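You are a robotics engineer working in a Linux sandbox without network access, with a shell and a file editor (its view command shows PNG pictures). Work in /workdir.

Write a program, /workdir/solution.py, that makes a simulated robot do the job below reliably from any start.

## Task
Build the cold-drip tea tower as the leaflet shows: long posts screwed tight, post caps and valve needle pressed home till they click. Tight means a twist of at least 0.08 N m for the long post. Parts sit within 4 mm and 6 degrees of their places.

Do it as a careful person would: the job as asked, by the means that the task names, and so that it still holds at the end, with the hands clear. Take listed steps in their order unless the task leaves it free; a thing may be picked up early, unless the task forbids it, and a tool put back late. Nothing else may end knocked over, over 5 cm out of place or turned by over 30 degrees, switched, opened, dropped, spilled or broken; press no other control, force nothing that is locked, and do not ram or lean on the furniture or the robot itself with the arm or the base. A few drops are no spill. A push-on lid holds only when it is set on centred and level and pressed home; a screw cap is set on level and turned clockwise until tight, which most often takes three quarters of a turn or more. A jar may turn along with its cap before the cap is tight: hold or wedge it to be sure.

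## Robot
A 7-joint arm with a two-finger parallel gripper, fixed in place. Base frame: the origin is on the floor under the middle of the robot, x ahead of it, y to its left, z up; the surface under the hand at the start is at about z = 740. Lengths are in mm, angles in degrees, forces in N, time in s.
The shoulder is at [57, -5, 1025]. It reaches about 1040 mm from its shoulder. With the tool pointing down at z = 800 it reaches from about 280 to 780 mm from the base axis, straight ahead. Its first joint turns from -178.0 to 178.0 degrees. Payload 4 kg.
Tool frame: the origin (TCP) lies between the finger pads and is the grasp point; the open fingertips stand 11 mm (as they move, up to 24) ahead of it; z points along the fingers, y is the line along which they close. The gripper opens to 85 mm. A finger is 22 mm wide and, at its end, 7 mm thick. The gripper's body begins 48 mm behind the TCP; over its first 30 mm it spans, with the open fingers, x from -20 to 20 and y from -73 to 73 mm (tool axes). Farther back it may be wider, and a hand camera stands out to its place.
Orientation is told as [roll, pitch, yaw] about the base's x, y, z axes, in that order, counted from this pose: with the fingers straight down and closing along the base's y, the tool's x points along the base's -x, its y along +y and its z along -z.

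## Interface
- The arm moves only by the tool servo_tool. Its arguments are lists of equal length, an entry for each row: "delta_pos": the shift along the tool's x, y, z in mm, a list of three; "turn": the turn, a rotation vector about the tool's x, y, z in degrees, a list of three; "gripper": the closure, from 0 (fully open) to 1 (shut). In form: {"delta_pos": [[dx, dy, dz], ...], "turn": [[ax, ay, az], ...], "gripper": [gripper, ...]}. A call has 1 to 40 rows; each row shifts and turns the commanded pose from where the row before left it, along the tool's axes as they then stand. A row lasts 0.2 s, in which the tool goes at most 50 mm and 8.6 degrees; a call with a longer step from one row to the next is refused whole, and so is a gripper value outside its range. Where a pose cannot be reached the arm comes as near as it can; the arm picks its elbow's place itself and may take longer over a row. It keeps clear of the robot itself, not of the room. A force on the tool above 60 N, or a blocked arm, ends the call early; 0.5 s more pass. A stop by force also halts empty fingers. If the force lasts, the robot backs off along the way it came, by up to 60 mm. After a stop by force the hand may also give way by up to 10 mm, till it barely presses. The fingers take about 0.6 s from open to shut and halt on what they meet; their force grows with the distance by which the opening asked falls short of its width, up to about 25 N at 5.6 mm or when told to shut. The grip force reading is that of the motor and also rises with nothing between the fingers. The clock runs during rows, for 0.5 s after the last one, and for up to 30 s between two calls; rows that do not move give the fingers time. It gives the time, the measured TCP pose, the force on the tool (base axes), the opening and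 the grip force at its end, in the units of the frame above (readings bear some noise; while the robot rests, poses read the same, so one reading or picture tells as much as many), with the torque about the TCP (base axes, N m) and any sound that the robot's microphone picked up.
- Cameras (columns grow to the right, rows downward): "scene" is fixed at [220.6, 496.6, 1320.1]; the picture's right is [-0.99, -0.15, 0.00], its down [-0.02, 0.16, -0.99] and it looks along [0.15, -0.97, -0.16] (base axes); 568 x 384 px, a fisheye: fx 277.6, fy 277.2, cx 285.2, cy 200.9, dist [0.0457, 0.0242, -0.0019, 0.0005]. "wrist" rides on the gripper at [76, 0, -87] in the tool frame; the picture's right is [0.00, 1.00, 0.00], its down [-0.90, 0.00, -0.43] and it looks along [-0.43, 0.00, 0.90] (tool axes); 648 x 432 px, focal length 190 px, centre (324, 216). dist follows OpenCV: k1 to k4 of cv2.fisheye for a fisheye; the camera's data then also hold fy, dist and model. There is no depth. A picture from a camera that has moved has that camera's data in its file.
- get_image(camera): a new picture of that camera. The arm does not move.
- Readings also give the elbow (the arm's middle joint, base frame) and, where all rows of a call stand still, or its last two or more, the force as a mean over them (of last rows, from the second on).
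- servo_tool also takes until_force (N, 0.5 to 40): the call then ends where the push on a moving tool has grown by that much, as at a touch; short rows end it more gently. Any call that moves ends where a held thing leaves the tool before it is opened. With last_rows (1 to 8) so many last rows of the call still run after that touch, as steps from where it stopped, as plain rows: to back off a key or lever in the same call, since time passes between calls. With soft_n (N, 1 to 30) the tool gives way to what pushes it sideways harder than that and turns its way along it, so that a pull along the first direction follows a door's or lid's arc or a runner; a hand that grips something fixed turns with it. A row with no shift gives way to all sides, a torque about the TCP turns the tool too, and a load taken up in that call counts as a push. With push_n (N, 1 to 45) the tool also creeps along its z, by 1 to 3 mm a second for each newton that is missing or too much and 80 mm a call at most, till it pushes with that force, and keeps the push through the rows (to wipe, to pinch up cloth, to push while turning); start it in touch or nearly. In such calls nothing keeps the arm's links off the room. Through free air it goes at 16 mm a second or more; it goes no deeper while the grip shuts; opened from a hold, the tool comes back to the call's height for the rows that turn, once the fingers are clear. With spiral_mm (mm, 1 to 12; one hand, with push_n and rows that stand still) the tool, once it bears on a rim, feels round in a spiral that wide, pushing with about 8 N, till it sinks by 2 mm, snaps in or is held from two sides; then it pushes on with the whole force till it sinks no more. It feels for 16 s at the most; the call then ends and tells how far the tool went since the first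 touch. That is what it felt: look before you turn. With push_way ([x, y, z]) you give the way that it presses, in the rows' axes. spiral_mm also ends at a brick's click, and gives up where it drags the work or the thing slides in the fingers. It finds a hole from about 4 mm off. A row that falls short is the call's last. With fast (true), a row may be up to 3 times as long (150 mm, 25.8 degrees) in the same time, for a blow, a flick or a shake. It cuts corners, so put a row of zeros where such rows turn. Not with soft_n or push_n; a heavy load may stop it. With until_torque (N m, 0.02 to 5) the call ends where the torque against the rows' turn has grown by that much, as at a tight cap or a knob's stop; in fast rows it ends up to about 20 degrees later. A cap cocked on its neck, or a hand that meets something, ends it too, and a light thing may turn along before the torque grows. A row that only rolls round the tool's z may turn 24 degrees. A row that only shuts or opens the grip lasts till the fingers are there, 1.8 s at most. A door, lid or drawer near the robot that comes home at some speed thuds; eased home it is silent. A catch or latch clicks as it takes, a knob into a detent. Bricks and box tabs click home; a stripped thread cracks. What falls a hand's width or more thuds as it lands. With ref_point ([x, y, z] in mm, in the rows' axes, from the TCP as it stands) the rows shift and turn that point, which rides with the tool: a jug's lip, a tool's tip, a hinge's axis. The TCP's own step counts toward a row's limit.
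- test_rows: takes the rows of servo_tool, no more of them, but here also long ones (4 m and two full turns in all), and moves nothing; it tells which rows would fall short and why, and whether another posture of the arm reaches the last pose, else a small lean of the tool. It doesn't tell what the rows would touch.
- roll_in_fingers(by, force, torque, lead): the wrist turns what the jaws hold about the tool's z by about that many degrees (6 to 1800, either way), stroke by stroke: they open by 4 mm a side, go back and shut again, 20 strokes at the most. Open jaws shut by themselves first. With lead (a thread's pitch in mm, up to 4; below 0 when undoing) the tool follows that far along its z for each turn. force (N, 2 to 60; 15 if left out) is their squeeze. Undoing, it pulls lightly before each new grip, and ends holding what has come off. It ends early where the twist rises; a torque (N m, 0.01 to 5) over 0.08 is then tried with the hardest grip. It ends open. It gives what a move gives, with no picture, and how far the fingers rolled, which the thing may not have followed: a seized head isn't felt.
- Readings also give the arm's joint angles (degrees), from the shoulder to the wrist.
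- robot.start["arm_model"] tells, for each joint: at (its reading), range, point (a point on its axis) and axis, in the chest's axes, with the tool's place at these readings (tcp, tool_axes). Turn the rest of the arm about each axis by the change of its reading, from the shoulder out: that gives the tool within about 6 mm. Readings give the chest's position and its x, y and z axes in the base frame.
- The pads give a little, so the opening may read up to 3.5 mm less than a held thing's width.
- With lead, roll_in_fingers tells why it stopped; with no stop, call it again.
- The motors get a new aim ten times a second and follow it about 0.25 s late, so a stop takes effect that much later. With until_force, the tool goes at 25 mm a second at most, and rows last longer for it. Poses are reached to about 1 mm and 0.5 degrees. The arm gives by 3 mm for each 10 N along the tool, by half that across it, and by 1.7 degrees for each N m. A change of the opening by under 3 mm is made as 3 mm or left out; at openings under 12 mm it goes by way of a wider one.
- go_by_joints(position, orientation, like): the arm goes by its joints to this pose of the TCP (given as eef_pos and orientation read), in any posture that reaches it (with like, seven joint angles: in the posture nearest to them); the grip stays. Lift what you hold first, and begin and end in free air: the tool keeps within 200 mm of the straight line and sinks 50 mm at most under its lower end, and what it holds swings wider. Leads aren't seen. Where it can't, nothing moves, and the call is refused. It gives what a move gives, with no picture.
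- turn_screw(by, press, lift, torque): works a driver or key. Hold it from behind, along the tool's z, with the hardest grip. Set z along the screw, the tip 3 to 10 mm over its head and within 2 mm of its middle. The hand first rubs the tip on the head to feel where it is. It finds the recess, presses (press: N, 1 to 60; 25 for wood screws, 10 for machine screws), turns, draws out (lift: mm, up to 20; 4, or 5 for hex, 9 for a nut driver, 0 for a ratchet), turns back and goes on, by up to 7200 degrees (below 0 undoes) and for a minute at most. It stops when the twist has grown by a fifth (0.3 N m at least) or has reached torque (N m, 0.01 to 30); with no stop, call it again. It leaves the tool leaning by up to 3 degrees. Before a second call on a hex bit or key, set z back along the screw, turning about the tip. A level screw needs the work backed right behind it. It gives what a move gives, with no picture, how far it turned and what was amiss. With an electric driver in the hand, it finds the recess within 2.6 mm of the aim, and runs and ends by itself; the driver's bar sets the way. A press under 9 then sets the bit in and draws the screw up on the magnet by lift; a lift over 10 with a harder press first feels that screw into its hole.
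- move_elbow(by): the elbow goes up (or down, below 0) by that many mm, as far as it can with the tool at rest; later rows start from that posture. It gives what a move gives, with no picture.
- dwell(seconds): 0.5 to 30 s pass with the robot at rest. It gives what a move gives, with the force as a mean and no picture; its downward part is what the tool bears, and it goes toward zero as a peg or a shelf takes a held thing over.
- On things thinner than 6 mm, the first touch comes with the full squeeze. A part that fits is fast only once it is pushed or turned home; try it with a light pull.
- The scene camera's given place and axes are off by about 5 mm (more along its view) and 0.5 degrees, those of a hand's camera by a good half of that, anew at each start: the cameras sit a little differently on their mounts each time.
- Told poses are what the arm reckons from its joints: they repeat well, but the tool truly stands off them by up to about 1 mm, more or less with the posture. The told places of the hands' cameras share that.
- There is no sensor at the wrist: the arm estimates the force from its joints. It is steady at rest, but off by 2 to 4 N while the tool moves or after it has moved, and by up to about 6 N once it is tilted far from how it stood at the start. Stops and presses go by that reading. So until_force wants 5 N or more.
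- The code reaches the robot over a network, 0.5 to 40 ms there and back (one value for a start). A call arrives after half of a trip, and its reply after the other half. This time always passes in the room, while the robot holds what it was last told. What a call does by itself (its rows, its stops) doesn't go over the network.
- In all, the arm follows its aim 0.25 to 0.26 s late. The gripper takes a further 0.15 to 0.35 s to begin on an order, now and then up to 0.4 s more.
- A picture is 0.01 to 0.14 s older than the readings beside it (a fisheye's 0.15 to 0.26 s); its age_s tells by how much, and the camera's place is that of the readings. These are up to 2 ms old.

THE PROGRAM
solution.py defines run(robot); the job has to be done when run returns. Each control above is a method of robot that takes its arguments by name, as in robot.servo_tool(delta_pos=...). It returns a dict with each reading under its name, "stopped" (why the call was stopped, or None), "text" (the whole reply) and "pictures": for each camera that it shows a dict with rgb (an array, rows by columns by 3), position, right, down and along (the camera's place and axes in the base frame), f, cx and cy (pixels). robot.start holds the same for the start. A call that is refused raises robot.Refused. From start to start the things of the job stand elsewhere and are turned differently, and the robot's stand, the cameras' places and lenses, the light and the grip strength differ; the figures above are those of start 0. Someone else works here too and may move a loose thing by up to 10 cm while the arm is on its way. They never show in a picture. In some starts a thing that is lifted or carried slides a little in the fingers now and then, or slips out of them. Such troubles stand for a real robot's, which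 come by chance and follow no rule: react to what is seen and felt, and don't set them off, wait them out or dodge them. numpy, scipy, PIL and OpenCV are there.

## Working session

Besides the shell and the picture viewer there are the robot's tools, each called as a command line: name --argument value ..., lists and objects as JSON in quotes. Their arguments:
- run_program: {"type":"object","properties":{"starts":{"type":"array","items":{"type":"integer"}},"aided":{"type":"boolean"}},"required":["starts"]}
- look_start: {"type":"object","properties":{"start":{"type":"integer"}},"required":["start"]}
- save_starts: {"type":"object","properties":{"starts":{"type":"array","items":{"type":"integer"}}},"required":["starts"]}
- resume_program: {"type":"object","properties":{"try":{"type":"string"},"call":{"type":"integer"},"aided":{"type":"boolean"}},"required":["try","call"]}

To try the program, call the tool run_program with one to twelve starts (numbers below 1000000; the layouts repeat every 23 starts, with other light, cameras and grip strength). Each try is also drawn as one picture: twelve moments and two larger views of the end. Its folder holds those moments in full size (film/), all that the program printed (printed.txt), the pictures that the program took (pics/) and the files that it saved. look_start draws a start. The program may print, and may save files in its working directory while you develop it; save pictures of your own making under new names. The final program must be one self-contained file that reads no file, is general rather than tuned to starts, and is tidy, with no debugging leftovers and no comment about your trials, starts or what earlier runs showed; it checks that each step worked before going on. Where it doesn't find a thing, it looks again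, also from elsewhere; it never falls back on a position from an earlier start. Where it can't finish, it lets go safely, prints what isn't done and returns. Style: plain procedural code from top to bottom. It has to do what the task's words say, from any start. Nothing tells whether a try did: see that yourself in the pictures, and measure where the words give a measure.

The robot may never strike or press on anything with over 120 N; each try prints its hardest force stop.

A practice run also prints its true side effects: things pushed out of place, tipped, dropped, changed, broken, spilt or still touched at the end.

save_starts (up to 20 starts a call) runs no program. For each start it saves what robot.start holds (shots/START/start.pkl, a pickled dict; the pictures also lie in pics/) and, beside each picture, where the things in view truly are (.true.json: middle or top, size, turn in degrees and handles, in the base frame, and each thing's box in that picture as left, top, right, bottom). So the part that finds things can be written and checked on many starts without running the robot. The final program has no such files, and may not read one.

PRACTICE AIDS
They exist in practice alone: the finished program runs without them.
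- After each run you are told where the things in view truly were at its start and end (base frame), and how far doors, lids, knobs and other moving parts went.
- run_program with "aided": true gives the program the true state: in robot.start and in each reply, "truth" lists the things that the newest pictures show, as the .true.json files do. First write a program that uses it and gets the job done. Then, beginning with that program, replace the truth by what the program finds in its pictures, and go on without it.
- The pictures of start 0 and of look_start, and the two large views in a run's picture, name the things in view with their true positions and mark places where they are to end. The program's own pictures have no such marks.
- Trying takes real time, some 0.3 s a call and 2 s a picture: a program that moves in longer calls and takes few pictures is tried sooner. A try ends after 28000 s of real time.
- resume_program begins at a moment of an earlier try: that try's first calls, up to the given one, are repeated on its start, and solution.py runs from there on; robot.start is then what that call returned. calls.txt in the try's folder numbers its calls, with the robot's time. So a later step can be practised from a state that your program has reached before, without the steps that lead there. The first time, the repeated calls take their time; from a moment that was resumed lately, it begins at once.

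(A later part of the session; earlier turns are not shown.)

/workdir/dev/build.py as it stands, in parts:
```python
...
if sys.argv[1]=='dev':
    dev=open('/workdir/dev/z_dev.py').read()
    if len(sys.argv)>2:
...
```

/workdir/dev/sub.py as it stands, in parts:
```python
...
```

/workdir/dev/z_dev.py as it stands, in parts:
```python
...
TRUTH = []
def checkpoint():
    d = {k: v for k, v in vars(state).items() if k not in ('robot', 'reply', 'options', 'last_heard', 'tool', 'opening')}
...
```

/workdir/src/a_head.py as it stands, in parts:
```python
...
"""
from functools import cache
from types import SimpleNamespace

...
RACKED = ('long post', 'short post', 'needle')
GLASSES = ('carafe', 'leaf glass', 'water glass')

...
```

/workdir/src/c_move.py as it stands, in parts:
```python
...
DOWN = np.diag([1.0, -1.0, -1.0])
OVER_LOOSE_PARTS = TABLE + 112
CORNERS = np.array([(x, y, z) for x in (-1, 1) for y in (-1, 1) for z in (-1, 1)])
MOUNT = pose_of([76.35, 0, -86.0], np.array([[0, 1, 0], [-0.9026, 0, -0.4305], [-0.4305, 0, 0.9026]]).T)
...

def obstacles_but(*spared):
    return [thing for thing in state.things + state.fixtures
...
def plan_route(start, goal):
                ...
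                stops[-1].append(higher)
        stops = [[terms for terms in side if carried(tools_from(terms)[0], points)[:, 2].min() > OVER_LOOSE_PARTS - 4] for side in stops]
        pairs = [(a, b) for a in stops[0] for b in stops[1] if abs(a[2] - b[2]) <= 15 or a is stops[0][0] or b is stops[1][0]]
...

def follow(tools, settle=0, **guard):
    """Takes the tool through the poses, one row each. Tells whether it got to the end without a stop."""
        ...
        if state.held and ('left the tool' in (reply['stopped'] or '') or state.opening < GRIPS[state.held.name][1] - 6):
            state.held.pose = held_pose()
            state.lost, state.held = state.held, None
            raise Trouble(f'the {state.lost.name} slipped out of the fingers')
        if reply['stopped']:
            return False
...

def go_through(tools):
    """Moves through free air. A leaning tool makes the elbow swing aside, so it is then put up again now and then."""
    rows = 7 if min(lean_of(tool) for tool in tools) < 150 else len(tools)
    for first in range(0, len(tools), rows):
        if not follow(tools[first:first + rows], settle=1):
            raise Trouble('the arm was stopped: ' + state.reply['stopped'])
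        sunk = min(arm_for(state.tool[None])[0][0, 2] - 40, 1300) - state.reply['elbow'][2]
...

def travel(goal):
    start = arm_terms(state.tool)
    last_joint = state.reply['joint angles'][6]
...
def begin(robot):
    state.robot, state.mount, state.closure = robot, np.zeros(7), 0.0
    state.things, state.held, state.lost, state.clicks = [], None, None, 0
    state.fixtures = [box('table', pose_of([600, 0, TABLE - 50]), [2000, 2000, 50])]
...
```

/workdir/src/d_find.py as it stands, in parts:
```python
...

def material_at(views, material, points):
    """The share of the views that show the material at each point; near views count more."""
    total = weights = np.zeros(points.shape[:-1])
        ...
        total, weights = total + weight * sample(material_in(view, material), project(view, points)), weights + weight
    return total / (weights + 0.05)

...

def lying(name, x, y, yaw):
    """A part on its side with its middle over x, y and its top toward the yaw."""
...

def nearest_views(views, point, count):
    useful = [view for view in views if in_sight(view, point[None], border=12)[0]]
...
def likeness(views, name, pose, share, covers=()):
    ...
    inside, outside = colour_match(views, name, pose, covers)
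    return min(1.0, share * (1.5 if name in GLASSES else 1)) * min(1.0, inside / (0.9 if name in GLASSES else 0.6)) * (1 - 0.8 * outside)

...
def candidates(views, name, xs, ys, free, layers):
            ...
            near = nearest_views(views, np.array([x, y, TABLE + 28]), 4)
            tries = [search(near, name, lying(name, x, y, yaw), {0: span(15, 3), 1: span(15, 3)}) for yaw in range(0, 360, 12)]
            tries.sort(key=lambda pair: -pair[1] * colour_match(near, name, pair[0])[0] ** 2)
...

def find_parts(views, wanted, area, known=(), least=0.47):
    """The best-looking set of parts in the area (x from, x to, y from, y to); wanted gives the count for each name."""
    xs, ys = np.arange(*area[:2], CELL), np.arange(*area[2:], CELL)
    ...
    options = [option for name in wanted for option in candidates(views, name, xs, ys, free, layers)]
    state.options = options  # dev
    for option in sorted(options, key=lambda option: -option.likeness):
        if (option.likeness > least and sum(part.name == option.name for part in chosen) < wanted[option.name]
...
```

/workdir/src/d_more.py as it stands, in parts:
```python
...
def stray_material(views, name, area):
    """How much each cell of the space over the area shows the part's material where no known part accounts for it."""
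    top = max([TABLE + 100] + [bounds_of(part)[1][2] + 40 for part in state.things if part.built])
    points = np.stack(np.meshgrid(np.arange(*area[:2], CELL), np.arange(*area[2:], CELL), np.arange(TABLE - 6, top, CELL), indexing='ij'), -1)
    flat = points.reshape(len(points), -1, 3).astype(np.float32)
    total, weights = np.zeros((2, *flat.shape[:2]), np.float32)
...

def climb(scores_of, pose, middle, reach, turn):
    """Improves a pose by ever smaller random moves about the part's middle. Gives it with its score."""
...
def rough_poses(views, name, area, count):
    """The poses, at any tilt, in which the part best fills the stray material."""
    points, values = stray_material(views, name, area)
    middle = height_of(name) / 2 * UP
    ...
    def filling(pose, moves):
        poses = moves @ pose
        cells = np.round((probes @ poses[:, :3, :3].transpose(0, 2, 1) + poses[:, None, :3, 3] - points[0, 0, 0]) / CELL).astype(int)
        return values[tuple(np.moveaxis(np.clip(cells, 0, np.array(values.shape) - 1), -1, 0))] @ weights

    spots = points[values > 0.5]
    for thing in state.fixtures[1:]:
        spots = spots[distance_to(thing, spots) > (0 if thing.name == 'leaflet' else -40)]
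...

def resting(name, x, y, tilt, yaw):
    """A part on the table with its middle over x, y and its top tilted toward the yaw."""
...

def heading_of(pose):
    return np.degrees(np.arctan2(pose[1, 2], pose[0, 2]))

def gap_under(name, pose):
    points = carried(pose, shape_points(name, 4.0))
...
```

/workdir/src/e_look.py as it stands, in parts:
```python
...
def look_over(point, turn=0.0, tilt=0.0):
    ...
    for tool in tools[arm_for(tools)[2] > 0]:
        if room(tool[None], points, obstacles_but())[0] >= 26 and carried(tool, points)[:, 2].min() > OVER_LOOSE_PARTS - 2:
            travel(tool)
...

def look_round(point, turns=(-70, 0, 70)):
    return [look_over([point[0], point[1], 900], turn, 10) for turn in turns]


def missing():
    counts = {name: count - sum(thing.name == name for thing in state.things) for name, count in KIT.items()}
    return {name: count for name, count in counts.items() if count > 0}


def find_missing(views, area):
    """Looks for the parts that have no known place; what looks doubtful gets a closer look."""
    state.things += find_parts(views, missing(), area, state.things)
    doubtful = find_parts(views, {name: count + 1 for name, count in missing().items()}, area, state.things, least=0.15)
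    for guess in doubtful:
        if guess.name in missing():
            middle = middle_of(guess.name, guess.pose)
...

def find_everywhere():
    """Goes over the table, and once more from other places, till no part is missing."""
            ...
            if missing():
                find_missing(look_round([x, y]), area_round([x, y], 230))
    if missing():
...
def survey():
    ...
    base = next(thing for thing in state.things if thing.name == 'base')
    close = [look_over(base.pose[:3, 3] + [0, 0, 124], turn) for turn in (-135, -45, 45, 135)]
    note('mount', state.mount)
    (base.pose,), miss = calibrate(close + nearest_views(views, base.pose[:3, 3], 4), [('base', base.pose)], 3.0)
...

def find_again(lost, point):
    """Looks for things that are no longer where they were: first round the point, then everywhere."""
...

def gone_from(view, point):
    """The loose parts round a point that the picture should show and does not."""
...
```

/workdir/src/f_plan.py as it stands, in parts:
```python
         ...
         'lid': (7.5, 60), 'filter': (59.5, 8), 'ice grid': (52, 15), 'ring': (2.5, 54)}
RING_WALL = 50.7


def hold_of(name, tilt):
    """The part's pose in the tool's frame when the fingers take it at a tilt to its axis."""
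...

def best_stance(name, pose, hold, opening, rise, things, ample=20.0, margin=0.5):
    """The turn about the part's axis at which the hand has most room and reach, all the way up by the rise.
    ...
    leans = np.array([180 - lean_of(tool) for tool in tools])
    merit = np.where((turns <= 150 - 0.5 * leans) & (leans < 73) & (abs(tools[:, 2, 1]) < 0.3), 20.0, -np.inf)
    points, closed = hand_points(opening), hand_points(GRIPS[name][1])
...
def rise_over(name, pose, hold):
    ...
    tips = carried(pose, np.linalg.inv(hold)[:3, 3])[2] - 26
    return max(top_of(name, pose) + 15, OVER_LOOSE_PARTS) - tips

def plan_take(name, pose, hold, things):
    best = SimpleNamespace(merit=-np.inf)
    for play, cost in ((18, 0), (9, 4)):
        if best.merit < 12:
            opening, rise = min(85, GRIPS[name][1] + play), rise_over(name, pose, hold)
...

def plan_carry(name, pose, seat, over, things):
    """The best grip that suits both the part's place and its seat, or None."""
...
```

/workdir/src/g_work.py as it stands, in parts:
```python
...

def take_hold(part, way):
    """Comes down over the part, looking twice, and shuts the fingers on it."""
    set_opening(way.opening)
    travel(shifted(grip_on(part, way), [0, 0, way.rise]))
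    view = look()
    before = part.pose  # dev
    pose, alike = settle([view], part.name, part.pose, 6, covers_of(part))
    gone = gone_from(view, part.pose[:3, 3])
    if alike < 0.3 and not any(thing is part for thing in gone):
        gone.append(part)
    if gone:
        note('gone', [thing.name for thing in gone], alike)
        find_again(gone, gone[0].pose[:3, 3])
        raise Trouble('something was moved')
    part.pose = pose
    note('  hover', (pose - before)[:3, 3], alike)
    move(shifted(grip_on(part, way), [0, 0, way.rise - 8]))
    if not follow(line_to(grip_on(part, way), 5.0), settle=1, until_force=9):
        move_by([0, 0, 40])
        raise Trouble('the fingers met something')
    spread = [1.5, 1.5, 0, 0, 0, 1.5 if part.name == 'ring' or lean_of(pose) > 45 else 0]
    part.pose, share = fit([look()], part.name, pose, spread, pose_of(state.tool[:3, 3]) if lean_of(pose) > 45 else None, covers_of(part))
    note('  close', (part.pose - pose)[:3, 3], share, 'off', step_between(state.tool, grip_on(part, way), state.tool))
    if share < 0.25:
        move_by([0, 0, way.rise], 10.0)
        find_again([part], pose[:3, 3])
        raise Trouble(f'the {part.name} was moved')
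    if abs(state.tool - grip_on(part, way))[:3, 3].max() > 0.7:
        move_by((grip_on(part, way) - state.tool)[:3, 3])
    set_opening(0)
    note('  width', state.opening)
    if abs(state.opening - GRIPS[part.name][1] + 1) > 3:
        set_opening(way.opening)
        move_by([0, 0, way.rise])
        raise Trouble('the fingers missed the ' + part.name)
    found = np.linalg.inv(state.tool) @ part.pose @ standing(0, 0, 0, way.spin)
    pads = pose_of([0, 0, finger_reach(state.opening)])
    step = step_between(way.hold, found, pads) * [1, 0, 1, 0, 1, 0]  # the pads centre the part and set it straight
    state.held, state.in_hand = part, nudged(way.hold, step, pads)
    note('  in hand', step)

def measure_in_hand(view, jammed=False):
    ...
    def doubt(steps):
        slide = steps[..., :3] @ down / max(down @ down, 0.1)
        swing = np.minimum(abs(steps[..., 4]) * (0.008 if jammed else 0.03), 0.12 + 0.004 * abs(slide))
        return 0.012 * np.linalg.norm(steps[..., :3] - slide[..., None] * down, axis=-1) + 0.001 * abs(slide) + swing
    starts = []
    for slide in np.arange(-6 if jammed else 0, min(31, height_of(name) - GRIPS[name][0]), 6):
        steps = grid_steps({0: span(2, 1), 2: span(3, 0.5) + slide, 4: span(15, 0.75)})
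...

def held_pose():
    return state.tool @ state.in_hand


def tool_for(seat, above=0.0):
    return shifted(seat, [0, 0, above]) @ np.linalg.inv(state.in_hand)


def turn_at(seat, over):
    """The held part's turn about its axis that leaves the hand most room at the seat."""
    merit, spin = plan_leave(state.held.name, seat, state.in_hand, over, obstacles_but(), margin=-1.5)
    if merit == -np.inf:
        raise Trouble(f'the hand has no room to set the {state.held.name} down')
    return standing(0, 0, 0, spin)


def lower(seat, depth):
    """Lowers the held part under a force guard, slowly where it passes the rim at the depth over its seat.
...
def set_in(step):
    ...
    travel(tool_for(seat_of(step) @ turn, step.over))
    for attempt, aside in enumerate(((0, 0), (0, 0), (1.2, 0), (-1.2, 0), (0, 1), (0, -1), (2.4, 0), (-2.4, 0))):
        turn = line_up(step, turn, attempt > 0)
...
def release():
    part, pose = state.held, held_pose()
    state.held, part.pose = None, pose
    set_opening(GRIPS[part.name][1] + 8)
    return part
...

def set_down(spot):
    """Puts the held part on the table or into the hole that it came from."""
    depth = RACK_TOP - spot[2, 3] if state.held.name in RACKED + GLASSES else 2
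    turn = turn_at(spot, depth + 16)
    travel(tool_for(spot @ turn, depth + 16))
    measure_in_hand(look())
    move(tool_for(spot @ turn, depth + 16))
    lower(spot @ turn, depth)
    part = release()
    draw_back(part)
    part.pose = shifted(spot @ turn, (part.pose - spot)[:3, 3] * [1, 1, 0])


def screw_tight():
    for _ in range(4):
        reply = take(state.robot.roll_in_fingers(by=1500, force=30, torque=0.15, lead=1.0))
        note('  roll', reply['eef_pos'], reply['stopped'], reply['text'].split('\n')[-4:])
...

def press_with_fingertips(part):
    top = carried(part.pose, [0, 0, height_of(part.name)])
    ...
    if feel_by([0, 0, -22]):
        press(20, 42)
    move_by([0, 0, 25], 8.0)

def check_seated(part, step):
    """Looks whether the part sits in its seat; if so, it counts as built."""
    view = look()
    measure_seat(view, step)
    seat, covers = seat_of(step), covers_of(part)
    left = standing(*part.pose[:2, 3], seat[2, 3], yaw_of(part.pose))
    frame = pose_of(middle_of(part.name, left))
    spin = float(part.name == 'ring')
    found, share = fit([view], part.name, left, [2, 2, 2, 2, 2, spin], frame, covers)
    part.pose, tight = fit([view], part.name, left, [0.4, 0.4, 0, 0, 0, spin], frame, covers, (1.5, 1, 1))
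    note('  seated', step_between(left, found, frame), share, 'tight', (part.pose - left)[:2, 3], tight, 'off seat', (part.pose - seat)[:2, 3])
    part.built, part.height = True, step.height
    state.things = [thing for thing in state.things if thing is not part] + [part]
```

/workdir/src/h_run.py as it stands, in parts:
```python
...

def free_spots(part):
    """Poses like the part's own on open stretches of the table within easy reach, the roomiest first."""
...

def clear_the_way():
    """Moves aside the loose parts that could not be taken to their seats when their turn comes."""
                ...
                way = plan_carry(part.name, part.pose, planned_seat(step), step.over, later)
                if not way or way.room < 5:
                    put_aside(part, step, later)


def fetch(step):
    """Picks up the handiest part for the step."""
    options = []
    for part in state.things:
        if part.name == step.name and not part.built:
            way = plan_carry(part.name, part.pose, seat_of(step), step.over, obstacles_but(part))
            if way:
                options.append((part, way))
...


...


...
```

```bash
cd /workdir; cp -r src /tmp/src_before_drop; python - <<'E'
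exec(open('/workdir/dev/sub.py').read())
# ---- heights that are safe
sub('c_move.py',("OVER_LOOSE_PARTS = TABLE + 112\n",""),
("def obstacles_but(*spared):",'''def missing():
    counts = {name: count - sum(thing.name == name for thing in state.things) for name, count in KIT.items()}
    return {name: count for name, count in counts.items() if count > 0}


def safe_height():
    """The height over which the hand clears all loose parts, also a missing one that stands on something."""
    return TABLE + max([112] + [height_of(name) + 35 for name in missing()])


def obstacles_but(*spared):'''),
("[:, 2].min() > OVER_LOOSE_PARTS - 4]","[:, 2].min() > safe_height() - 4]"))
cut('e_look.py',"def missing():","def find_everywhere",'''def find_missing(views, area, hints=()):
    """Looks for the parts that have no known place; whatever might be one gets a closer look from all sides."""
    guesses = find_parts(views, {name: count + 2 for name, count in missing().items()}, area, state.things, 0.13, hints)
    for guess in guesses:
        if guess.name in missing():
            middle = middle_of(guess.name, guess.pose)
            views = look_round(middle)
            record(guess, views)  # dev
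            state.things += find_parts(views, missing(), area_round(middle, 110), state.things, 0.42, [guess.pose])


''')
sub('e_look.py',("[:, 2].min() > OVER_LOOSE_PARTS - 2:","[:, 2].min() > safe_height() - 2:"),
("""def look_round(point, turns=(-70, 0, 70)):
    return [look_over([point[0], point[1], 900], turn, 10) for turn in turns]
""",'''def look_round(point, out=45.0, over=120.0):
    """Pictures of a place from four sides."""
    height = max(point[2] + over, safe_height() + 18)
    turns = np.array([-135, -45, 45, 135]) * (1 if arm_terms(state.tool)[3] < 0 else -1)
    return [look_over([*(point + out * facing(point, turn)[:, 0])[:2], height], turn) for turn in turns]
'''),
("find_missing(look_round([x, y]), area_round([x, y], 230))","find_missing(look_round(np.array([x, y, TABLE]), 70, 200), area_round([x, y], 230))"),
("    close = [look_over(base.pose[:3, 3] + [0, 0, 124], turn) for turn in (-135, -45, 45, 135)]\n","    close = look_round(base.pose[:3, 3], 0)\n"))
cut('e_look.py',"def find_again(","def gone_from",'''def forget(thing):
    state.things = [other for other in state.things if other is not thing]


def find_again(point, hints=()):
    """Looks for the parts that are no longer where they were: first round the point, then everywhere."""
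    count = len(state.things)  # dev
    below = np.array([*point[:2], TABLE])
    find_missing(look_round(below, 70, 200), area_round(point, 260), hints)
    find_everywhere()
    note('found again', [(thing.name, middle_of(thing.name, thing.pose).round(), round(lean_of(thing.pose)), round(heading_of(thing.pose)), round(float(thing.likeness), 2)) for thing in state.things[count:]])


''')
# ---- finder
cut('d_find.py',"def lying(name","def nearest_views",'''def resting(name, x, y, tilt, heading):
    """A part on the table with its middle over x, y and its top tilted toward the heading."""
    pose = standing(0, 0, 0, heading) @ pose_of(rotation=turn_by([0, tilt, 0]))
    lowest = carried(pose, shape_points(name, 2.0))[:, 2].min()
    return shifted(pose, [*(np.array([x, y]) - middle_of(name, pose)[:2]), TABLE - lowest])


''')
cut('d_more.py',"def resting(","def heading_of","")
sub('d_find.py',("lying(name, x, y, yaw), {0","resting(name, x, y, RESTS[name][1], yaw), {0"),
("""def material_at(views, material, points):
    \"\"\"The share of the views that show the material at each point; near views count more.\"\"\"""","""def material_at(views, material, points, doubt=0.05):
    \"\"\"The share of the views that show the material at each point; near views count more.\"\"\""""),
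("return total / (weights + 0.05)","return total / (weights + doubt)"),
("""def find_parts(views, wanted, area, known=(), least=0.47):
    \"\"\"The best-looking set of parts in the area (x from, x to, y from, y to); wanted gives the count for each name.\"\"\"""",
"""def find_parts(views, wanted, area, known=(), least=0.47, hints=None):
    \"\"\"The best-looking set of parts in the area (x from, x to, y from, y to); wanted gives the count for each name.

    With a list of hints, which are poses worth a try, the parts may also have fallen.
    \"\"\""""),
("    state.options = options  # dev\n","""    if hints is not None:
        options += [option for name in wanted for option in fallen_options(views, name, area, hints)]
    state.options = options  # dev
"""),
("share * (1.5 if name in GLASSES else 1))","share * (1.5 if material_of(name, lean_of(pose) > 20) in ('glass', 'steel') else 1))"))
cut('d_more.py',"    top = max([TABLE + 100]","def climb",'''    tops = [bounds_of(part)[1][2] + 40 for part in state.things if part.built and area[3] - area[2] < 600]
    heights = np.arange(TABLE - 6, max([TABLE + max(height_of(name) + 30, 90)] + tops), CELL)
    unexplained = []
    for view in views:
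        free = open_pixels(view).copy()
        for thing in state.things:
            if MATERIAL[thing.name] == MATERIAL[name] or MATERIAL[name] == 'grey' and thing.name not in RACKED:
                free[cv2.dilate(silhouette(view, thing.name, thing.pose), np.ones((4, 4))) > 0] = 0
        material_in(view, 'table')
        unexplained.append(SimpleNamespace(**{**vars(view), 'masks': {**view.masks, 'open': free}}))
    xs, ys = np.arange(*area[:2], CELL), np.arange(*area[2:], CELL)
    values = np.stack([material_at(unexplained, material_of(name, True), plane(xs, ys, z), 0.5) * (z > TABLE) for z in heights], -1)
    return np.array([xs[0], ys[0], heights[0]]), np.pad(values[1:-1, 1:-1, 1:-1], 1)


''')
sub('d_more.py',("    points, values = stray_material(","    corner, values = stray_material("),("- points[0, 0, 0]) / CELL","- corner) / CELL"),
("    spots = points[values > 0.5]\n","    spots = corner + CELL * np.argwhere(values > 0.5)\n"),
('''where no known part accounts for it."""''','''where no known part accounts for it.

    Gives the place of the first cell and the cells' values.
    """'''))
cut('d_more.py',"def gap_under",None,'''def footing(name, pose):
    """How likely it is, from 0 to 1, that a part stays at a pose that is no rest on the table."""
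    points = carried(pose, shape_points(name, 4.0))
    over_table = points[:, 2].min() - TABLE
    gap = min(max(distance_to(thing, points).min(), -np.inf if thing.name in KIT else 0) for thing in obstacles_but(state.fixtures[0]))
    return np.interp(gap, [-10, -4, 3, 10], [0.5, 0.93, 0.93, 0.72]) * np.interp(over_table, [-10, -2], [0.3, 1])


def fit_freely(views, name, pose):
    """Fits a part at any tilt; if it then rests on the table, it is set there exactly. Gives its pose and likeness."""
    frame, covers = pose @ pose_of(height_of(name) / 2 * UP), covers_near(middle_of(name, pose), 200)
    if name == 'ring':
        pose = turned_to_marks(views, name, fit(views, name, pose, [5, 5, 5, 10, 10, 0], frame, covers, (4, 4, 3, 2))[0], covers)
    pose, share = fit(views, name, pose, [3, 3, 3, 5, 5, 2 * (name == 'ring')], frame, covers, (3, 2, 1.5, 1, 1))
    options = [(pose, likeness(views, name, pose, share, covers) * footing(name, pose))]
    x, y, z = middle_of(name, pose)
    for tilt in RESTS[name]:
        flat = resting(name, x, y, tilt, heading_of(pose))
        if abs(tilt - lean_of(pose)) < 15 and abs(middle_of(name, flat)[2] - z) < 8:
            options.append(settle(views, name, flat, 1.5, covers))
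    pose, alike = max(options, key=lambda pair: pair[1])
    if name in RACKED:  # the outline of a rod says little of where it ends
        ends = carried(pose, np.outer([6, height_of(name) - 10], UP))
        alike *= 0.5 + min(0.5, material_at(views, MATERIAL[name], ends[None]).min())
    return pose, alike


def fallen_options(views, name, area, hints):
    """Poses in which a fallen part may rest, on the table or on other things, with how like the part each looks."""
    middle, size = height_of(name) / 2 * UP, max(radius_of(name), height_of(name) / 2)
    starts = [(pose, 1.0) for pose in hints]
    for pose in rough_poses(views, name, area, 6):
        near, covers = nearest_views(views, middle_of(name, pose), 4), covers_near(middle_of(name, pose), 200)
        starts.append(climb(lambda at, moves: outline_scores(near, name, at, moves, covers), pose, middle, 2, np.degrees(3 / size)))
        for tilt in RESTS[name]:
            if abs(tilt - lean_of(pose)) < 35 or size < 15 or size == radius_of(name):
                flat = resting(name, *middle_of(name, pose)[:2], tilt, heading_of(pose))
                ranges = {0: span(7.5, 2.5), 1: span(7.5, 2.5), 2: [0, 8, 15, 24, 30],
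                          5: np.degrees(span(5 * (0 < tilt < 180), 2.5) / size)}
                starts.append(search(near, name, flat, ranges, pose_of(middle_of(name, flat)), covers))
    fits = [fit_freely(nearest_views(views, middle_of(name, pose), 4), name, pose) for pose, _ in sorted(starts, key=lambda pair: -pair[1])[:20]]
    return [SimpleNamespace(name=name, pose=pose, likeness=alike, built=False) for pose, alike in fits]
''')
# ---- holds
cut('f_plan.py',"def hold_of(","def best_stance",'''def hold_of(name, tilt, lowest=None, bite=np.inf):
    """The part's pose in the tool's frame when the fingers take it at a tilt to its axis.

    The fingertips come down to the lowest height over its foot and go past its axis by no more than the bite.
    """
    slant = min(abs(tilt), 180 - abs(tilt))
    sine, cosine = np.sin(np.radians(slant)), np.cos(np.radians(slant))
    past = min(min(0.25 * slant, 7) * cosine + 5 * (slant >= 70), bite - 11 * cosine)
    tips = [np.sign(tilt) * past, 0, (GRIPS[name][0] if lowest is None else lowest) + 11 * sine]
    return np.linalg.inv(pose_of(tips, DOWN @ turn_by([0, tilt, 0])) @ pose_of(-finger_reach(GRIPS[name][1]) * UP))


@cache
def holds_of(name, fallen):
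    """The ways to hold a part, each with its tilt and with a cost that tells how poor a grip it is.

    A ring is taken by its wall between two holes. A fallen part may be taken anywhere along its width.
    """
    if name == 'ring':
        return [(hold_of(name, tilt) @ standing(0, 0, 0, side) @ standing(0, RING_WALL, 0, aside), 0, 0.5 * abs(tilt) + 0.1 * abs(aside))
                for tilt in (0, 12, -12) for aside in (0, 30, -30) for side in (0, 180)]
    if not fallen:
        return [(hold_of(name, side * tilt), tilt, 0) for tilt in (0, 10, 20, 32, 45, 56) for side in (1, -1)[:1 + (tilt > 0)]]
    width, reach = GRIPS[name][1], finger_reach(GRIPS[name][1])
    band = np.concatenate([np.arange(piece.z0, piece.z1, 0.5) for piece in SHAPES[name] if abs(piece.r0 + piece.r1 - width) < 0.8])
    holds = []
    for tilt in (0, 15, 30, 45, 56, 66, 78, 90, 104, 114, 124, 135, 150, 165, 180):
        top = height_of(name) - 2 - 22 * np.sin(np.radians(tilt))
        for lowest in (GRIPS[name][0], *np.arange(top, band[0] - 10, -max(6, len(band) / 10))):
            for bite, side in itertools.product({np.inf, width / 2 - 1.2 if width < 20 else np.inf}, (1, -1)):
                hold = hold_of(name, side * tilt, lowest, bite)
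                x, _, z = carried(hold, np.outer(band, UP)).T
                touched = band[(abs(x) < 11) & (z < reach) & (z > reach - 38)]
                if len(touched) >= 9 and (tilt <= 90 or lowest != GRIPS[name][0]):
                    lever = abs(touched.mean() - shape_points(name)[:, 2].mean())
                    holds.append((hold, tilt, max(0, 10 - len(touched) / 2) + 0.08 * lever))
    return holds


''')
sub('f_plan.py',("max(top_of(name, pose) + 15, OVER_LOOSE_PARTS)","max(top_of(name, pose) + 15, safe_height())"),
("for play, cost in ((18, 0), (9, 4)):\n        if best.merit < 12:","for play, cost, enough in ((18, 0, 99), (9, 4, 12), (4.5, 9, -99)):\n        if best.merit < enough:"))
cut('f_plan.py',"def plan_carry(",None,'''def plan_carry(name, pose, seat, over, things, takes=None):
    """The best grip that suits both the part's place and its seat, or None; takes keeps what is known of the place."""
    best, takes = SimpleNamespace(merit=-np.inf), {} if takes is None else takes
    holds = holds_of(name, lean_of(pose) > 15)
    leans = [max(abs(tilt - lean_of(pose)), abs(tilt - lean_of(seat))) for _, tilt, _ in holds]
    for cost, k in sorted((0.45 * lean + holds[k][2], k) for k, lean in enumerate(leans) if lean < MOST_LEAN):
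        if best.merit > 16 - cost:
            break
        if k not in takes:
            takes[k] = plan_take(name, pose, holds[k][0], things)
        if takes[k].merit - cost > best.merit:
            free = min(takes[k].merit, plan_leave(name, seat, holds[k][0], over, things)[0])
            if free - cost > best.merit:
                best = SimpleNamespace(**{**vars(takes[k]), 'room': free, 'merit': free - cost})
    return best if best.merit > -np.inf else None
''')
sub('f_plan.py',("(leans < 73)","(leans < MOST_LEAN)"),("RING_WALL = 50.7\n","RING_WALL = 50.7\nMOST_LEAN = 73.0\n"))
sub('a_head.py',("from functools import cache\n","import itertools\nfrom functools import cache\n"),("GLASSES = (","DISCS = ('funnel', 'spreader', 'lid')\nGLASSES = ("))
E
grep -n "OVER_LOOSE\|lying(\|find_again\|look_round" src/*.py
```

```text
src/e_look.py:43:def look_round(point, out=45.0, over=120.0):
src/e_look.py:56:            views = look_round(middle)
src/e_look.py:69:                find_missing(look_round(np.array([x, y, TABLE]), 70, 200), area_round([x, y], 230))
src/e_look.py:93:    close = look_round(base.pose[:3, 3], 0)
src/e_look.py:120:def find_again(point, hints=()):
src/e_look.py:124:    find_missing(look_round(below, 70, 200), area_round(point, 260), hints)
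src/g_work.py:21:        find_again(gone, gone[0].pose[:3, 3])
src/g_work.py:34:        find_again([part], pose[:3, 3])
src/g_work.py:105:    for views in (lambda: look_round(base.pose[:3, 3]), sweep):
src/h_run.py:40:        return [lying(part.name, x, y, bearing([x, y]) + turn) for x, y, _ in points[:20] for turn in (180, 120, 240)]
src/h_run.py:126:                    find_missing(look_round(lost.pose[:3, 3], (-140, -70, 0, 70, 140)), area_round(lost.pose[:3, 3], 240))
```

```bash
cd /workdir; python - <<'E'
import glob,re,numpy as np
S={}
for f in glob.glob('runs/02[46]*/log.txt'):
    for l in open(f):
        if 'STEP' in l: name=' '.join(l.split()[3:])
        if ' seated' in l:
            v=[float(x) for x in re.findall(r'-?\d+\.\d*',l)];S.setdefault(name,[]).append(v)
        if ' short [' in l or re.search(r'\] +short -?\d',l): S.setdefault(name+' short',[]).append(float(l.split()[2]))
np.set_printoptions(precision=2,suppress=True,linewidth=170)
for k,v in S.items():
    v=np.array(v)
    if v.ndim==2: print(k,len(v),'tight min/med',v[:,9].min(),np.median(v[:,9]),'free-tight max %.2f'%(v[:,6]-v[:,9]).max(),'max free',abs(v[:,:5]).max(0),'off',abs(v[:,10:]).max())
    else: print('     ',k,np.sort(v)[[0,len(v)//2,-1]])
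E
```

```text
      long post short [-0.17 12.4  23.55]
long post 21 tight min/med 0.73 0.8 free-tight max 0.02 max free [0.62 0.75 0.4  0.53 0.54] off 1.1
      carafe short [-0.14  0.06  0.84]
carafe 7 tight min/med 0.49 0.58 free-tight max 0.07 max free [1.15 1.52 1.68 0.83 1.64] off 0.74
      funnel short [-0.68 -0.3   0.09]
funnel 7 tight min/med 0.56 0.81 free-tight max 0.09 max free [0.5  0.91 1.93 1.49 2.25] off 0.88
      ring short [-0.8   0.07 16.89]
ring 12 tight min/med 0.85 0.91 free-tight max 0.06 max free [0.58 0.73 0.65 0.1  0.28] off 0.97
      leaf glass short [-2.16 -0.77  0.63]
leaf glass 6 tight min/med 0.62 0.71 free-tight max 0.05 max free [0.33 1.5  1.01 0.43 0.47] off 1.3
      filter short [-0.62 -0.16  0.37]
filter 6 tight min/med 0.74 0.78 free-tight max 0.03 max free [0.92 0.62 0.75 0.55 1.51] off 0.75
      spreader short [-1.09 -0.64 -0.04]
spreader 6 tight min/med 0.91 0.955 free-tight max 0.08 max free [0.91 0.62 1.53 0.62 0.77] off 0.97
      short post short [-0.75 -0.41  0.86]
short post 17 tight min/med 0.6 0.76 free-tight max 0.03 max free [0.85 1.07 0.33 0.33 0.91] off 0.74
      cap short [0.07 0.97 2.58]
cap 15 tight min/med 0.58 0.7 free-tight max 0.08 max free [0.87 0.83 0.62 1.6  1.12] off 1.28
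      water glass short [-0.8  -0.49 -0.33]
water glass 4 tight min/med 0.53 0.56 free-tight max 0.15 max free [0.98 1.03 0.87 0.63 1.95] off 0.96
      needle short [4.12 4.67 4.83]
needle 4 tight min/med 0.61 0.65 free-tight max 0.27 max free [0.64 0.53 0.28 0.58 1.54] off 2.47
      ice grid short [-1.48 -0.62 -0.21]
ice grid 4 tight min/med 0.74 0.8 free-tight max 0.01 max free [0.38 0.63 0.66 0.23 0.45] off 1.17
      lid short [-0.4  -0.08  0.09]
lid 4 tight min/med 0.78 0.89 free-tight max 0.04 max free [0.88 0.9  1.12 0.49 1.31] off 0.39
```

```bash
cd /workdir; python - <<'E'
exec(open('/workdir/dev/sub.py').read())
sub('c_move.py',("""            state.held.pose = held_pose()
            state.lost, state.held = state.held, None
            raise Trouble(f'the {state.lost.name} slipped out of the fingers')
""","""            part = let_go_of()
            forget(part)
            raise Trouble(f'the {part.name} slipped out of the fingers')
"""),("def follow(tools","""def held_pose():
    return state.tool @ state.in_hand


def let_go_of():
    part = state.held
    part.pose, state.held = held_pose(), None
    return part


def forget(thing):
    \"\"\"Marks a thing as missing; the search for it will begin where it was last.\"\"\"
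    state.things = [other for other in state.things if other is not thing]
    state.last_seen = thing.pose


def follow(tools"""),("state.things, state.held, state.lost, state.clicks = [], None, None, 0","state.things, state.held, state.clicks = [], None, 0"))
cut('e_look.py',"def forget(","def gone_from",'''def find_again(seat):
    """Looks for the parts that are no longer where they were: first round that place, then everywhere."""
    count = len(state.things)  # dev
    set_opening(85 if room(state.tool[None], hand_points(85), obstacles_but())[0] > 25 else state.opening)
    below = np.array([*state.last_seen[:2, 3], TABLE])
    find_missing(look_round(below, 70, 200), area_round(below, 260), [state.last_seen, seat])
    find_everywhere()
    note('found again', [(thing.name, middle_of(thing.name, thing.pose).round(), round(lean_of(thing.pose)), round(heading_of(thing.pose)), round(float(thing.likeness), 2)) for thing in state.things[count:]])


''')
sub('e_look.py',("    set_opening(85 if room(state.tool[None], hand_points(85), obstacles_but())[0] > 25 else state.opening)\n",""))
cut('g_work.py',"def take_hold(","    found = np.linalg.inv(state.tool)",'''def take_hold(part, way):
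    """Comes down over the part, looking twice, and shuts the fingers on it."""
    def give_up(reason):
        set_opening(way.opening)
        move(shifted(grip_on(part, way), [0, 0, way.rise]), 10.0)
        forget(part)
        raise Trouble(reason)

    travel(shifted(grip_on(part, way), [0, 0, way.rise]), way.opening)
    view = look()
    before = part.pose  # dev
    pose, alike = settle([view], part.name, part.pose, 4, covers_of(part))
    gone = gone_from(view, part.pose[:3, 3]) + [part] * int(alike < 0.3)
    if gone:
        note('gone', [thing.name for thing in gone], alike)
        for thing in gone:
            forget(thing)
        raise Trouble(f'the {gone[0].name} is not where it was')
    part.pose = pose
    note('  hover', (pose - before)[:3, 3], alike)
    move(shifted(grip_on(part, way), [0, 0, way.rise - 8]))
    if not follow(line_to(grip_on(part, way), 5.0), settle=1, until_force=9):
        if (state.tool - grip_on(part, way))[2, 3] > 2.5:
            give_up('the fingers met something')
        move_by([0, 0, 0.8])
        part.pose = pose = shifted(pose, [0, 0, (state.tool - grip_on(part, way))[2, 3]])
    on_side = 10 < lean_of(pose) < 170
    spread = [1.5, 1.5, 0, 0, 0, 1.5 if on_side or part.name == 'ring' else 0]
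    pose, share = fit([look()], part.name, pose, spread, pose_of(state.tool[:3, 3]) if on_side else None, covers_of(part))
    note('  close', (pose - part.pose)[:3, 3], share, 'off', step_between(state.tool, grip_on(part, way), state.tool))
    if share < 0.22:
        give_up(f'the {part.name} is not where it was')
    part.pose = pose
    if abs(state.tool - grip_on(part, way))[:3, 3].max() > 0.7:
        move_by((grip_on(part, way) - state.tool)[:3, 3])
    set_opening(0)
    note('  width', state.opening)
    if abs(state.opening - GRIPS[part.name][1] + 1) > 3:
        give_up('the fingers missed the ' + part.name)
''')
sub('c_move.py',("def travel(goal):\n","def travel(goal, opening=None):\n    \"\"\"Goes to the goal by a clear way, and there opens the fingers if asked.\"\"\"\n"),
("    go_through(tools)\n\n\ndef set_opening","    go_through(tools)\n    if opening:\n        set_opening(opening)\n\n\ndef set_opening"))
sub('g_work.py',("""def held_pose():
    return state.tool @ state.in_hand


""",""),
("(0.008 if jammed else 0.03)","(0.008 if jammed or lean_of(state.held.pose) > 15 else 0.03)"),
("np.arange(-6 if jammed else 0, min(31, height_of(name) - GRIPS[name][0]), 6)","np.arange(-6 if jammed else 0, min(31, height_of(name) - GRIPS[name][0] * (lean_of(state.held.pose) < 15)), 6)"),
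("(1.2, 0), (-1.2, 0), (0, 1), (0, -1), (2.4, 0), (-2.4, 0))","(1.2, 0), (-1.2, 0), (0, 1), (0, -1))"),
("""    part, pose = state.held, held_pose()
    state.held, part.pose = None, pose
""","""    part = let_go_of()
"""))
cut('g_work.py',"def set_down(","def screw_tight",'''def set_down(spot):
    """Puts the held part on the table or into the hole that it came from."""
    depth = 3 + (RACK_TOP - RACK_FLOOR) * (state.held.name in RACKED and lean_of(spot) < 15)
    spot = spot @ turn_at(spot, depth + 16)
    travel(tool_for(spot, depth + 16))
    measure_in_hand(look(), True)
    move(tool_for(spot, depth + 16))
    short = lower(spot, depth)
    part = release()
    draw_back(part)
    part.pose = shifted(spot, (part.pose - spot)[:3, 3] * [1, 1, 0])
    if abs(short) > 3.5 or min(abs(lean_of(spot) - tilt) for tilt in (0, *RESTS[part.name])) > 1:
        forget(part)


''')
cut('g_work.py',"def check_seated(",None,'''def check_seated(part, step):
    """Looks whether the part sits in its seat, in doubt from all sides; if so, it counts as built."""
    views = [look()]
    measure_seat(views[0], step)
    seat = seat_of(step)
    left = part.pose = standing(*part.pose[:2, 3], seat[2, 3], yaw_of(part.pose))
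    spread = [0.6, 0.6, 0, 0, 0, float(part.name == 'ring')]
    pose, share = fit(views, part.name, left, spread, covers=covers_of(part), windows=(1.5, 1, 1))
    note('  seated', (pose - left)[:2, 3], share, 'off seat', (pose - seat)[:2, 3])
    if share < 0.45:
        pose, share = fit(look_round(middle_of(part.name, left)), part.name, left, spread, covers=covers_of(part), windows=(1.5, 1, 1))
        note('NOTE  second look', (pose - left)[:2, 3], share)
    forget(part)
    if share < 0.35 or np.linalg.norm((pose - seat)[:2, 3]) > 3.8:
        raise Trouble(f'the {part.name} does not sit in its seat')
    part.pose, part.built, part.height = pose, True, step.height
    state.things.append(part)
''')
cut('h_run.py',"def free_spots(","def clear_the_way",'''def free_spots(part, tilt):
    """Poses for the part at a tilt on open stretches of the table within easy reach, the roomiest first."""
    near, far, right, _ = state.area
    points = plane(np.arange(near + 60, far, 25.0), np.arange(right + 100, 450, 25.0), TABLE + 10).reshape(-1, 3)
    gap = np.min([distance_to(thing, points + [0, 0, z]) for thing in obstacles_but(part, state.fixtures[0]) for z in (0, 130)], 0)
    radius = np.linalg.norm((points - SHOULDER)[:, :2], axis=1)
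    size = max(radius_of(part.name), height_of(part.name) / 2 * (tilt > 0))
    usable = (gap > size + 18) & (radius > 300) & (radius < 680) & (np.linalg.norm((points - tower()[0].pose[:3, 3])[:, :2], axis=1) > 190)
    places = []
    for point in points[usable][np.argsort(-np.minimum(gap, 130)[usable] + 0.1 * abs(radius[usable] - 480))]:
        if len(places) < 14 and all(np.linalg.norm(point - place) > 45 for place in places):
            places.append(point)
    if not tilt:
        return [resting(part.name, x, y, 0, yaw_of(part.pose)) for x, y, _ in places]
    return [resting(part.name, x, y, tilt, bearing([x, y]) + turn) for x, y, _ in places for turn in (180, 120, 240, 60, 300, 0)]


def halts_of(part):
    """The tilts at which a part may be put down on its way. A disc that is left steeply on its edge tips upright."""
    if part.name in DISCS:
        return 0, 72
    if part.name in (*RACKED, 'leaf glass', 'water glass') and lean_of(part.pose) > 45:
        return [tilt for tilt in RESTS[part.name] if 0 < tilt < 110]
    return [tilt for tilt in RESTS[part.name] if tilt < 110]


def leads_on(name, spot, step, later):
    """Tells whether a part that is left at the spot can go on to its seat, or at least be stood up."""
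    upright = resting(name, *middle_of(name, spot)[:2], 0, 0)
    onward = plan_carry(name, upright if name in DISCS else spot, planned_seat(step), step.over, later)
    if not onward and lean_of(spot) > 45 and name in ('filter', 'ice grid', 'carafe', 'cap'):
        onward = plan_carry(name, spot, upright, 20, later)
    return bool(onward and onward.room > 8)


def put_aside(part, step, later):
    """Moves a part to a spot from which it can go on to its seat when the later things stand. Tells whether it did."""
    takes = {}
    for tilt in halts_of(part):
        for spot in free_spots(part, tilt):
            way = plan_carry(part.name, part.pose, spot, 20, obstacles_but(part), takes)
            if way and leads_on(part.name, spot, step, later):
                note('ASIDE', part.name, AX(part.pose), AX(spot), tilt)
                lift_off(part, way)
                set_down(spot)
                return True
    return False


''')
cut('h_run.py',"def fetch(",None,'''def fetch(step):
    """Picks up the handiest part for the step; one that lies awkwardly is first put down in a better way."""
    parts, options = [part for part in state.things if part.name == step.name and not part.built], []
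    for part in sorted(parts, key=lambda part: lean_of(part.pose)):
        way = plan_carry(part.name, part.pose, seat_of(step), step.over, obstacles_but(part))
        if way:
            options.append((part, way))
            if way.merit > 12:
                break
    if options:
        lift_off(*max(options, key=lambda option: option[1].merit))
    elif not any(put_aside(part, step, obstacles_but(part)) for part in parts):
        for part in parts:
            forget(part)
        raise Trouble(f'the {step.name} is out of reach')


def put_back():
    """Sets the held part down where it was taken, or else on a free spot."""
    part = state.held
    spots = [spot for tilt in halts_of(part) for spot in free_spots(part, tilt)]
    near_tower = np.linalg.norm((part.pose - tower()[0].pose)[:2, 3]) < 90
    for spot in [part.pose] * (not near_tower) + spots:
        if plan_leave(part.name, spot, state.in_hand, 30, obstacles_but(), margin=-1.5)[0] > -np.inf:
            return set_down(spot)
    raise Trouble(f'there is no place to put the {part.name} down')


def screw_in(step):
    """Screws the held post tight; for that it has to be held from straight above."""
    part = state.held
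    if lean_of(state.tool) < 178:
        draw_back(release())
        part.pose = shifted(seat_of(step), [0, 0, step.left])
        way = plan_take(part.name, part.pose, hold_of(part.name, 0), obstacles_but(part))
        if way.merit == -np.inf:
            raise Trouble('the hand has no room to turn the post')
        take_hold(part, way)
    state.held, part.pose = None, seat_of(step)
    screw_tight()
    draw_back(part)


def press_home(part):
    """Presses the held cap or needle till it clicks, if need be with the fingertips."""
    clicks = state.clicks
    press(16, 32)
    draw_back(release())
    for force in (42, 55):
        if state.clicks == clicks:
            press_with_fingertips(part, force)
    if state.clicks == clicks:
        raise Trouble(f'the {part.name} did not click')


def do_step(step):
    if state.held:
        put_back()
    for _ in range(4):
        if missing():
            find_again(seat_of(step))
        if not state.held:
            clear_the_way()
        if not state.held and not missing():
            fetch(step)
    part = state.held
    if not part:
        raise Trouble(f'the {step.name} cannot be taken')
    set_in(step)
    if step.name == 'long post':
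        screw_in(step)
    elif step.left:
        press_home(part)
    else:
        draw_back(release())
    check_seated(part, step)


def build():
    for step in STEPS[state.done:]:
        checkpoint()  # dev
        note('STEP', state.done, step.name)
        for attempts_left in range(7, -1, -1):
            try:
                do_step(step)
                break
            except Trouble as trouble:
                print('Trouble:', trouble)
                if not attempts_left or str(trouble).startswith('not found'):
                    raise
        state.done += 1


def run(robot):
    begin(robot)
    state.done = 0
    try:
        if not restore():  # dev
            survey()
        build()
    except (Trouble, robot.Refused) as trouble:
        print('Stopped:', trouble)
        if state.held:
            put_back()
        print('Not done:', ', '.join(step.name for step in STEPS[state.done:]))
''')
sub('g_work.py',("def press_with_fingertips(part):","def press_with_fingertips(part, force):"),("press(20, 42)","press(20, force)"))
sub('h_run.py',("""                if not way or way.room < 5:
                    put_aside(part, step, later)
""","""                if (not way or way.room < 5) and put_aside(part, step, later) and missing():
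                    return
"""))
sub('dev/z_dev.py',("def checkpoint():","""RECORDS = []
def record(guess, views):
    RECORDS.append(dict(name=guess.name, at=pose_of(middle_of(guess.name, guess.pose)), guess=guess, views=[(v.told, v.told_f, v.centre, v.opening) for v in views], call=CALLS[0],
                        things=pickle.loads(pickle.dumps(state.things)), fixtures=list(state.fixtures), truth=[]))
    pickle.dump((RECORDS, state.mount, state.table_hue, state.area), open('drops.pkl', 'wb'))
    note('  guess', guess.name, middle_of(guess.name, guess.pose).round(), round(lean_of(guess.pose)), guess.likeness)
def checkpoint():"""))
E
sed -n '/^def find_tower/,/^def planned/p' src/g_work.py; grep -n "set_opening(way.opening)" src/*.py
```

```text
def find_tower():
    """Looks for the base anew; what is built on it has gone along with it."""
    base = tower()[0]
    for views in (lambda: look_round(base.pose[:3, 3]), sweep):
        found = find_parts(views(), {'base': 1}, area_round(base.pose[:3, 3], 260), least=0.3)
        if found:
            turn = wrapped(yaw_of(found[0].pose) - yaw_of(base.pose), 120)
            move = standing(*found[0].pose[:3, 3], yaw_of(base.pose) + turn) @ np.linalg.inv(base.pose)
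            note('tower found', P6(found[0].pose), P6(base.pose))
            for part in tower():
                part.pose = move @ part.pose
            return
    raise Trouble('the base is not in sight')


def planned_seat(step):
src/g_work.py:12:        set_opening(way.opening)
```

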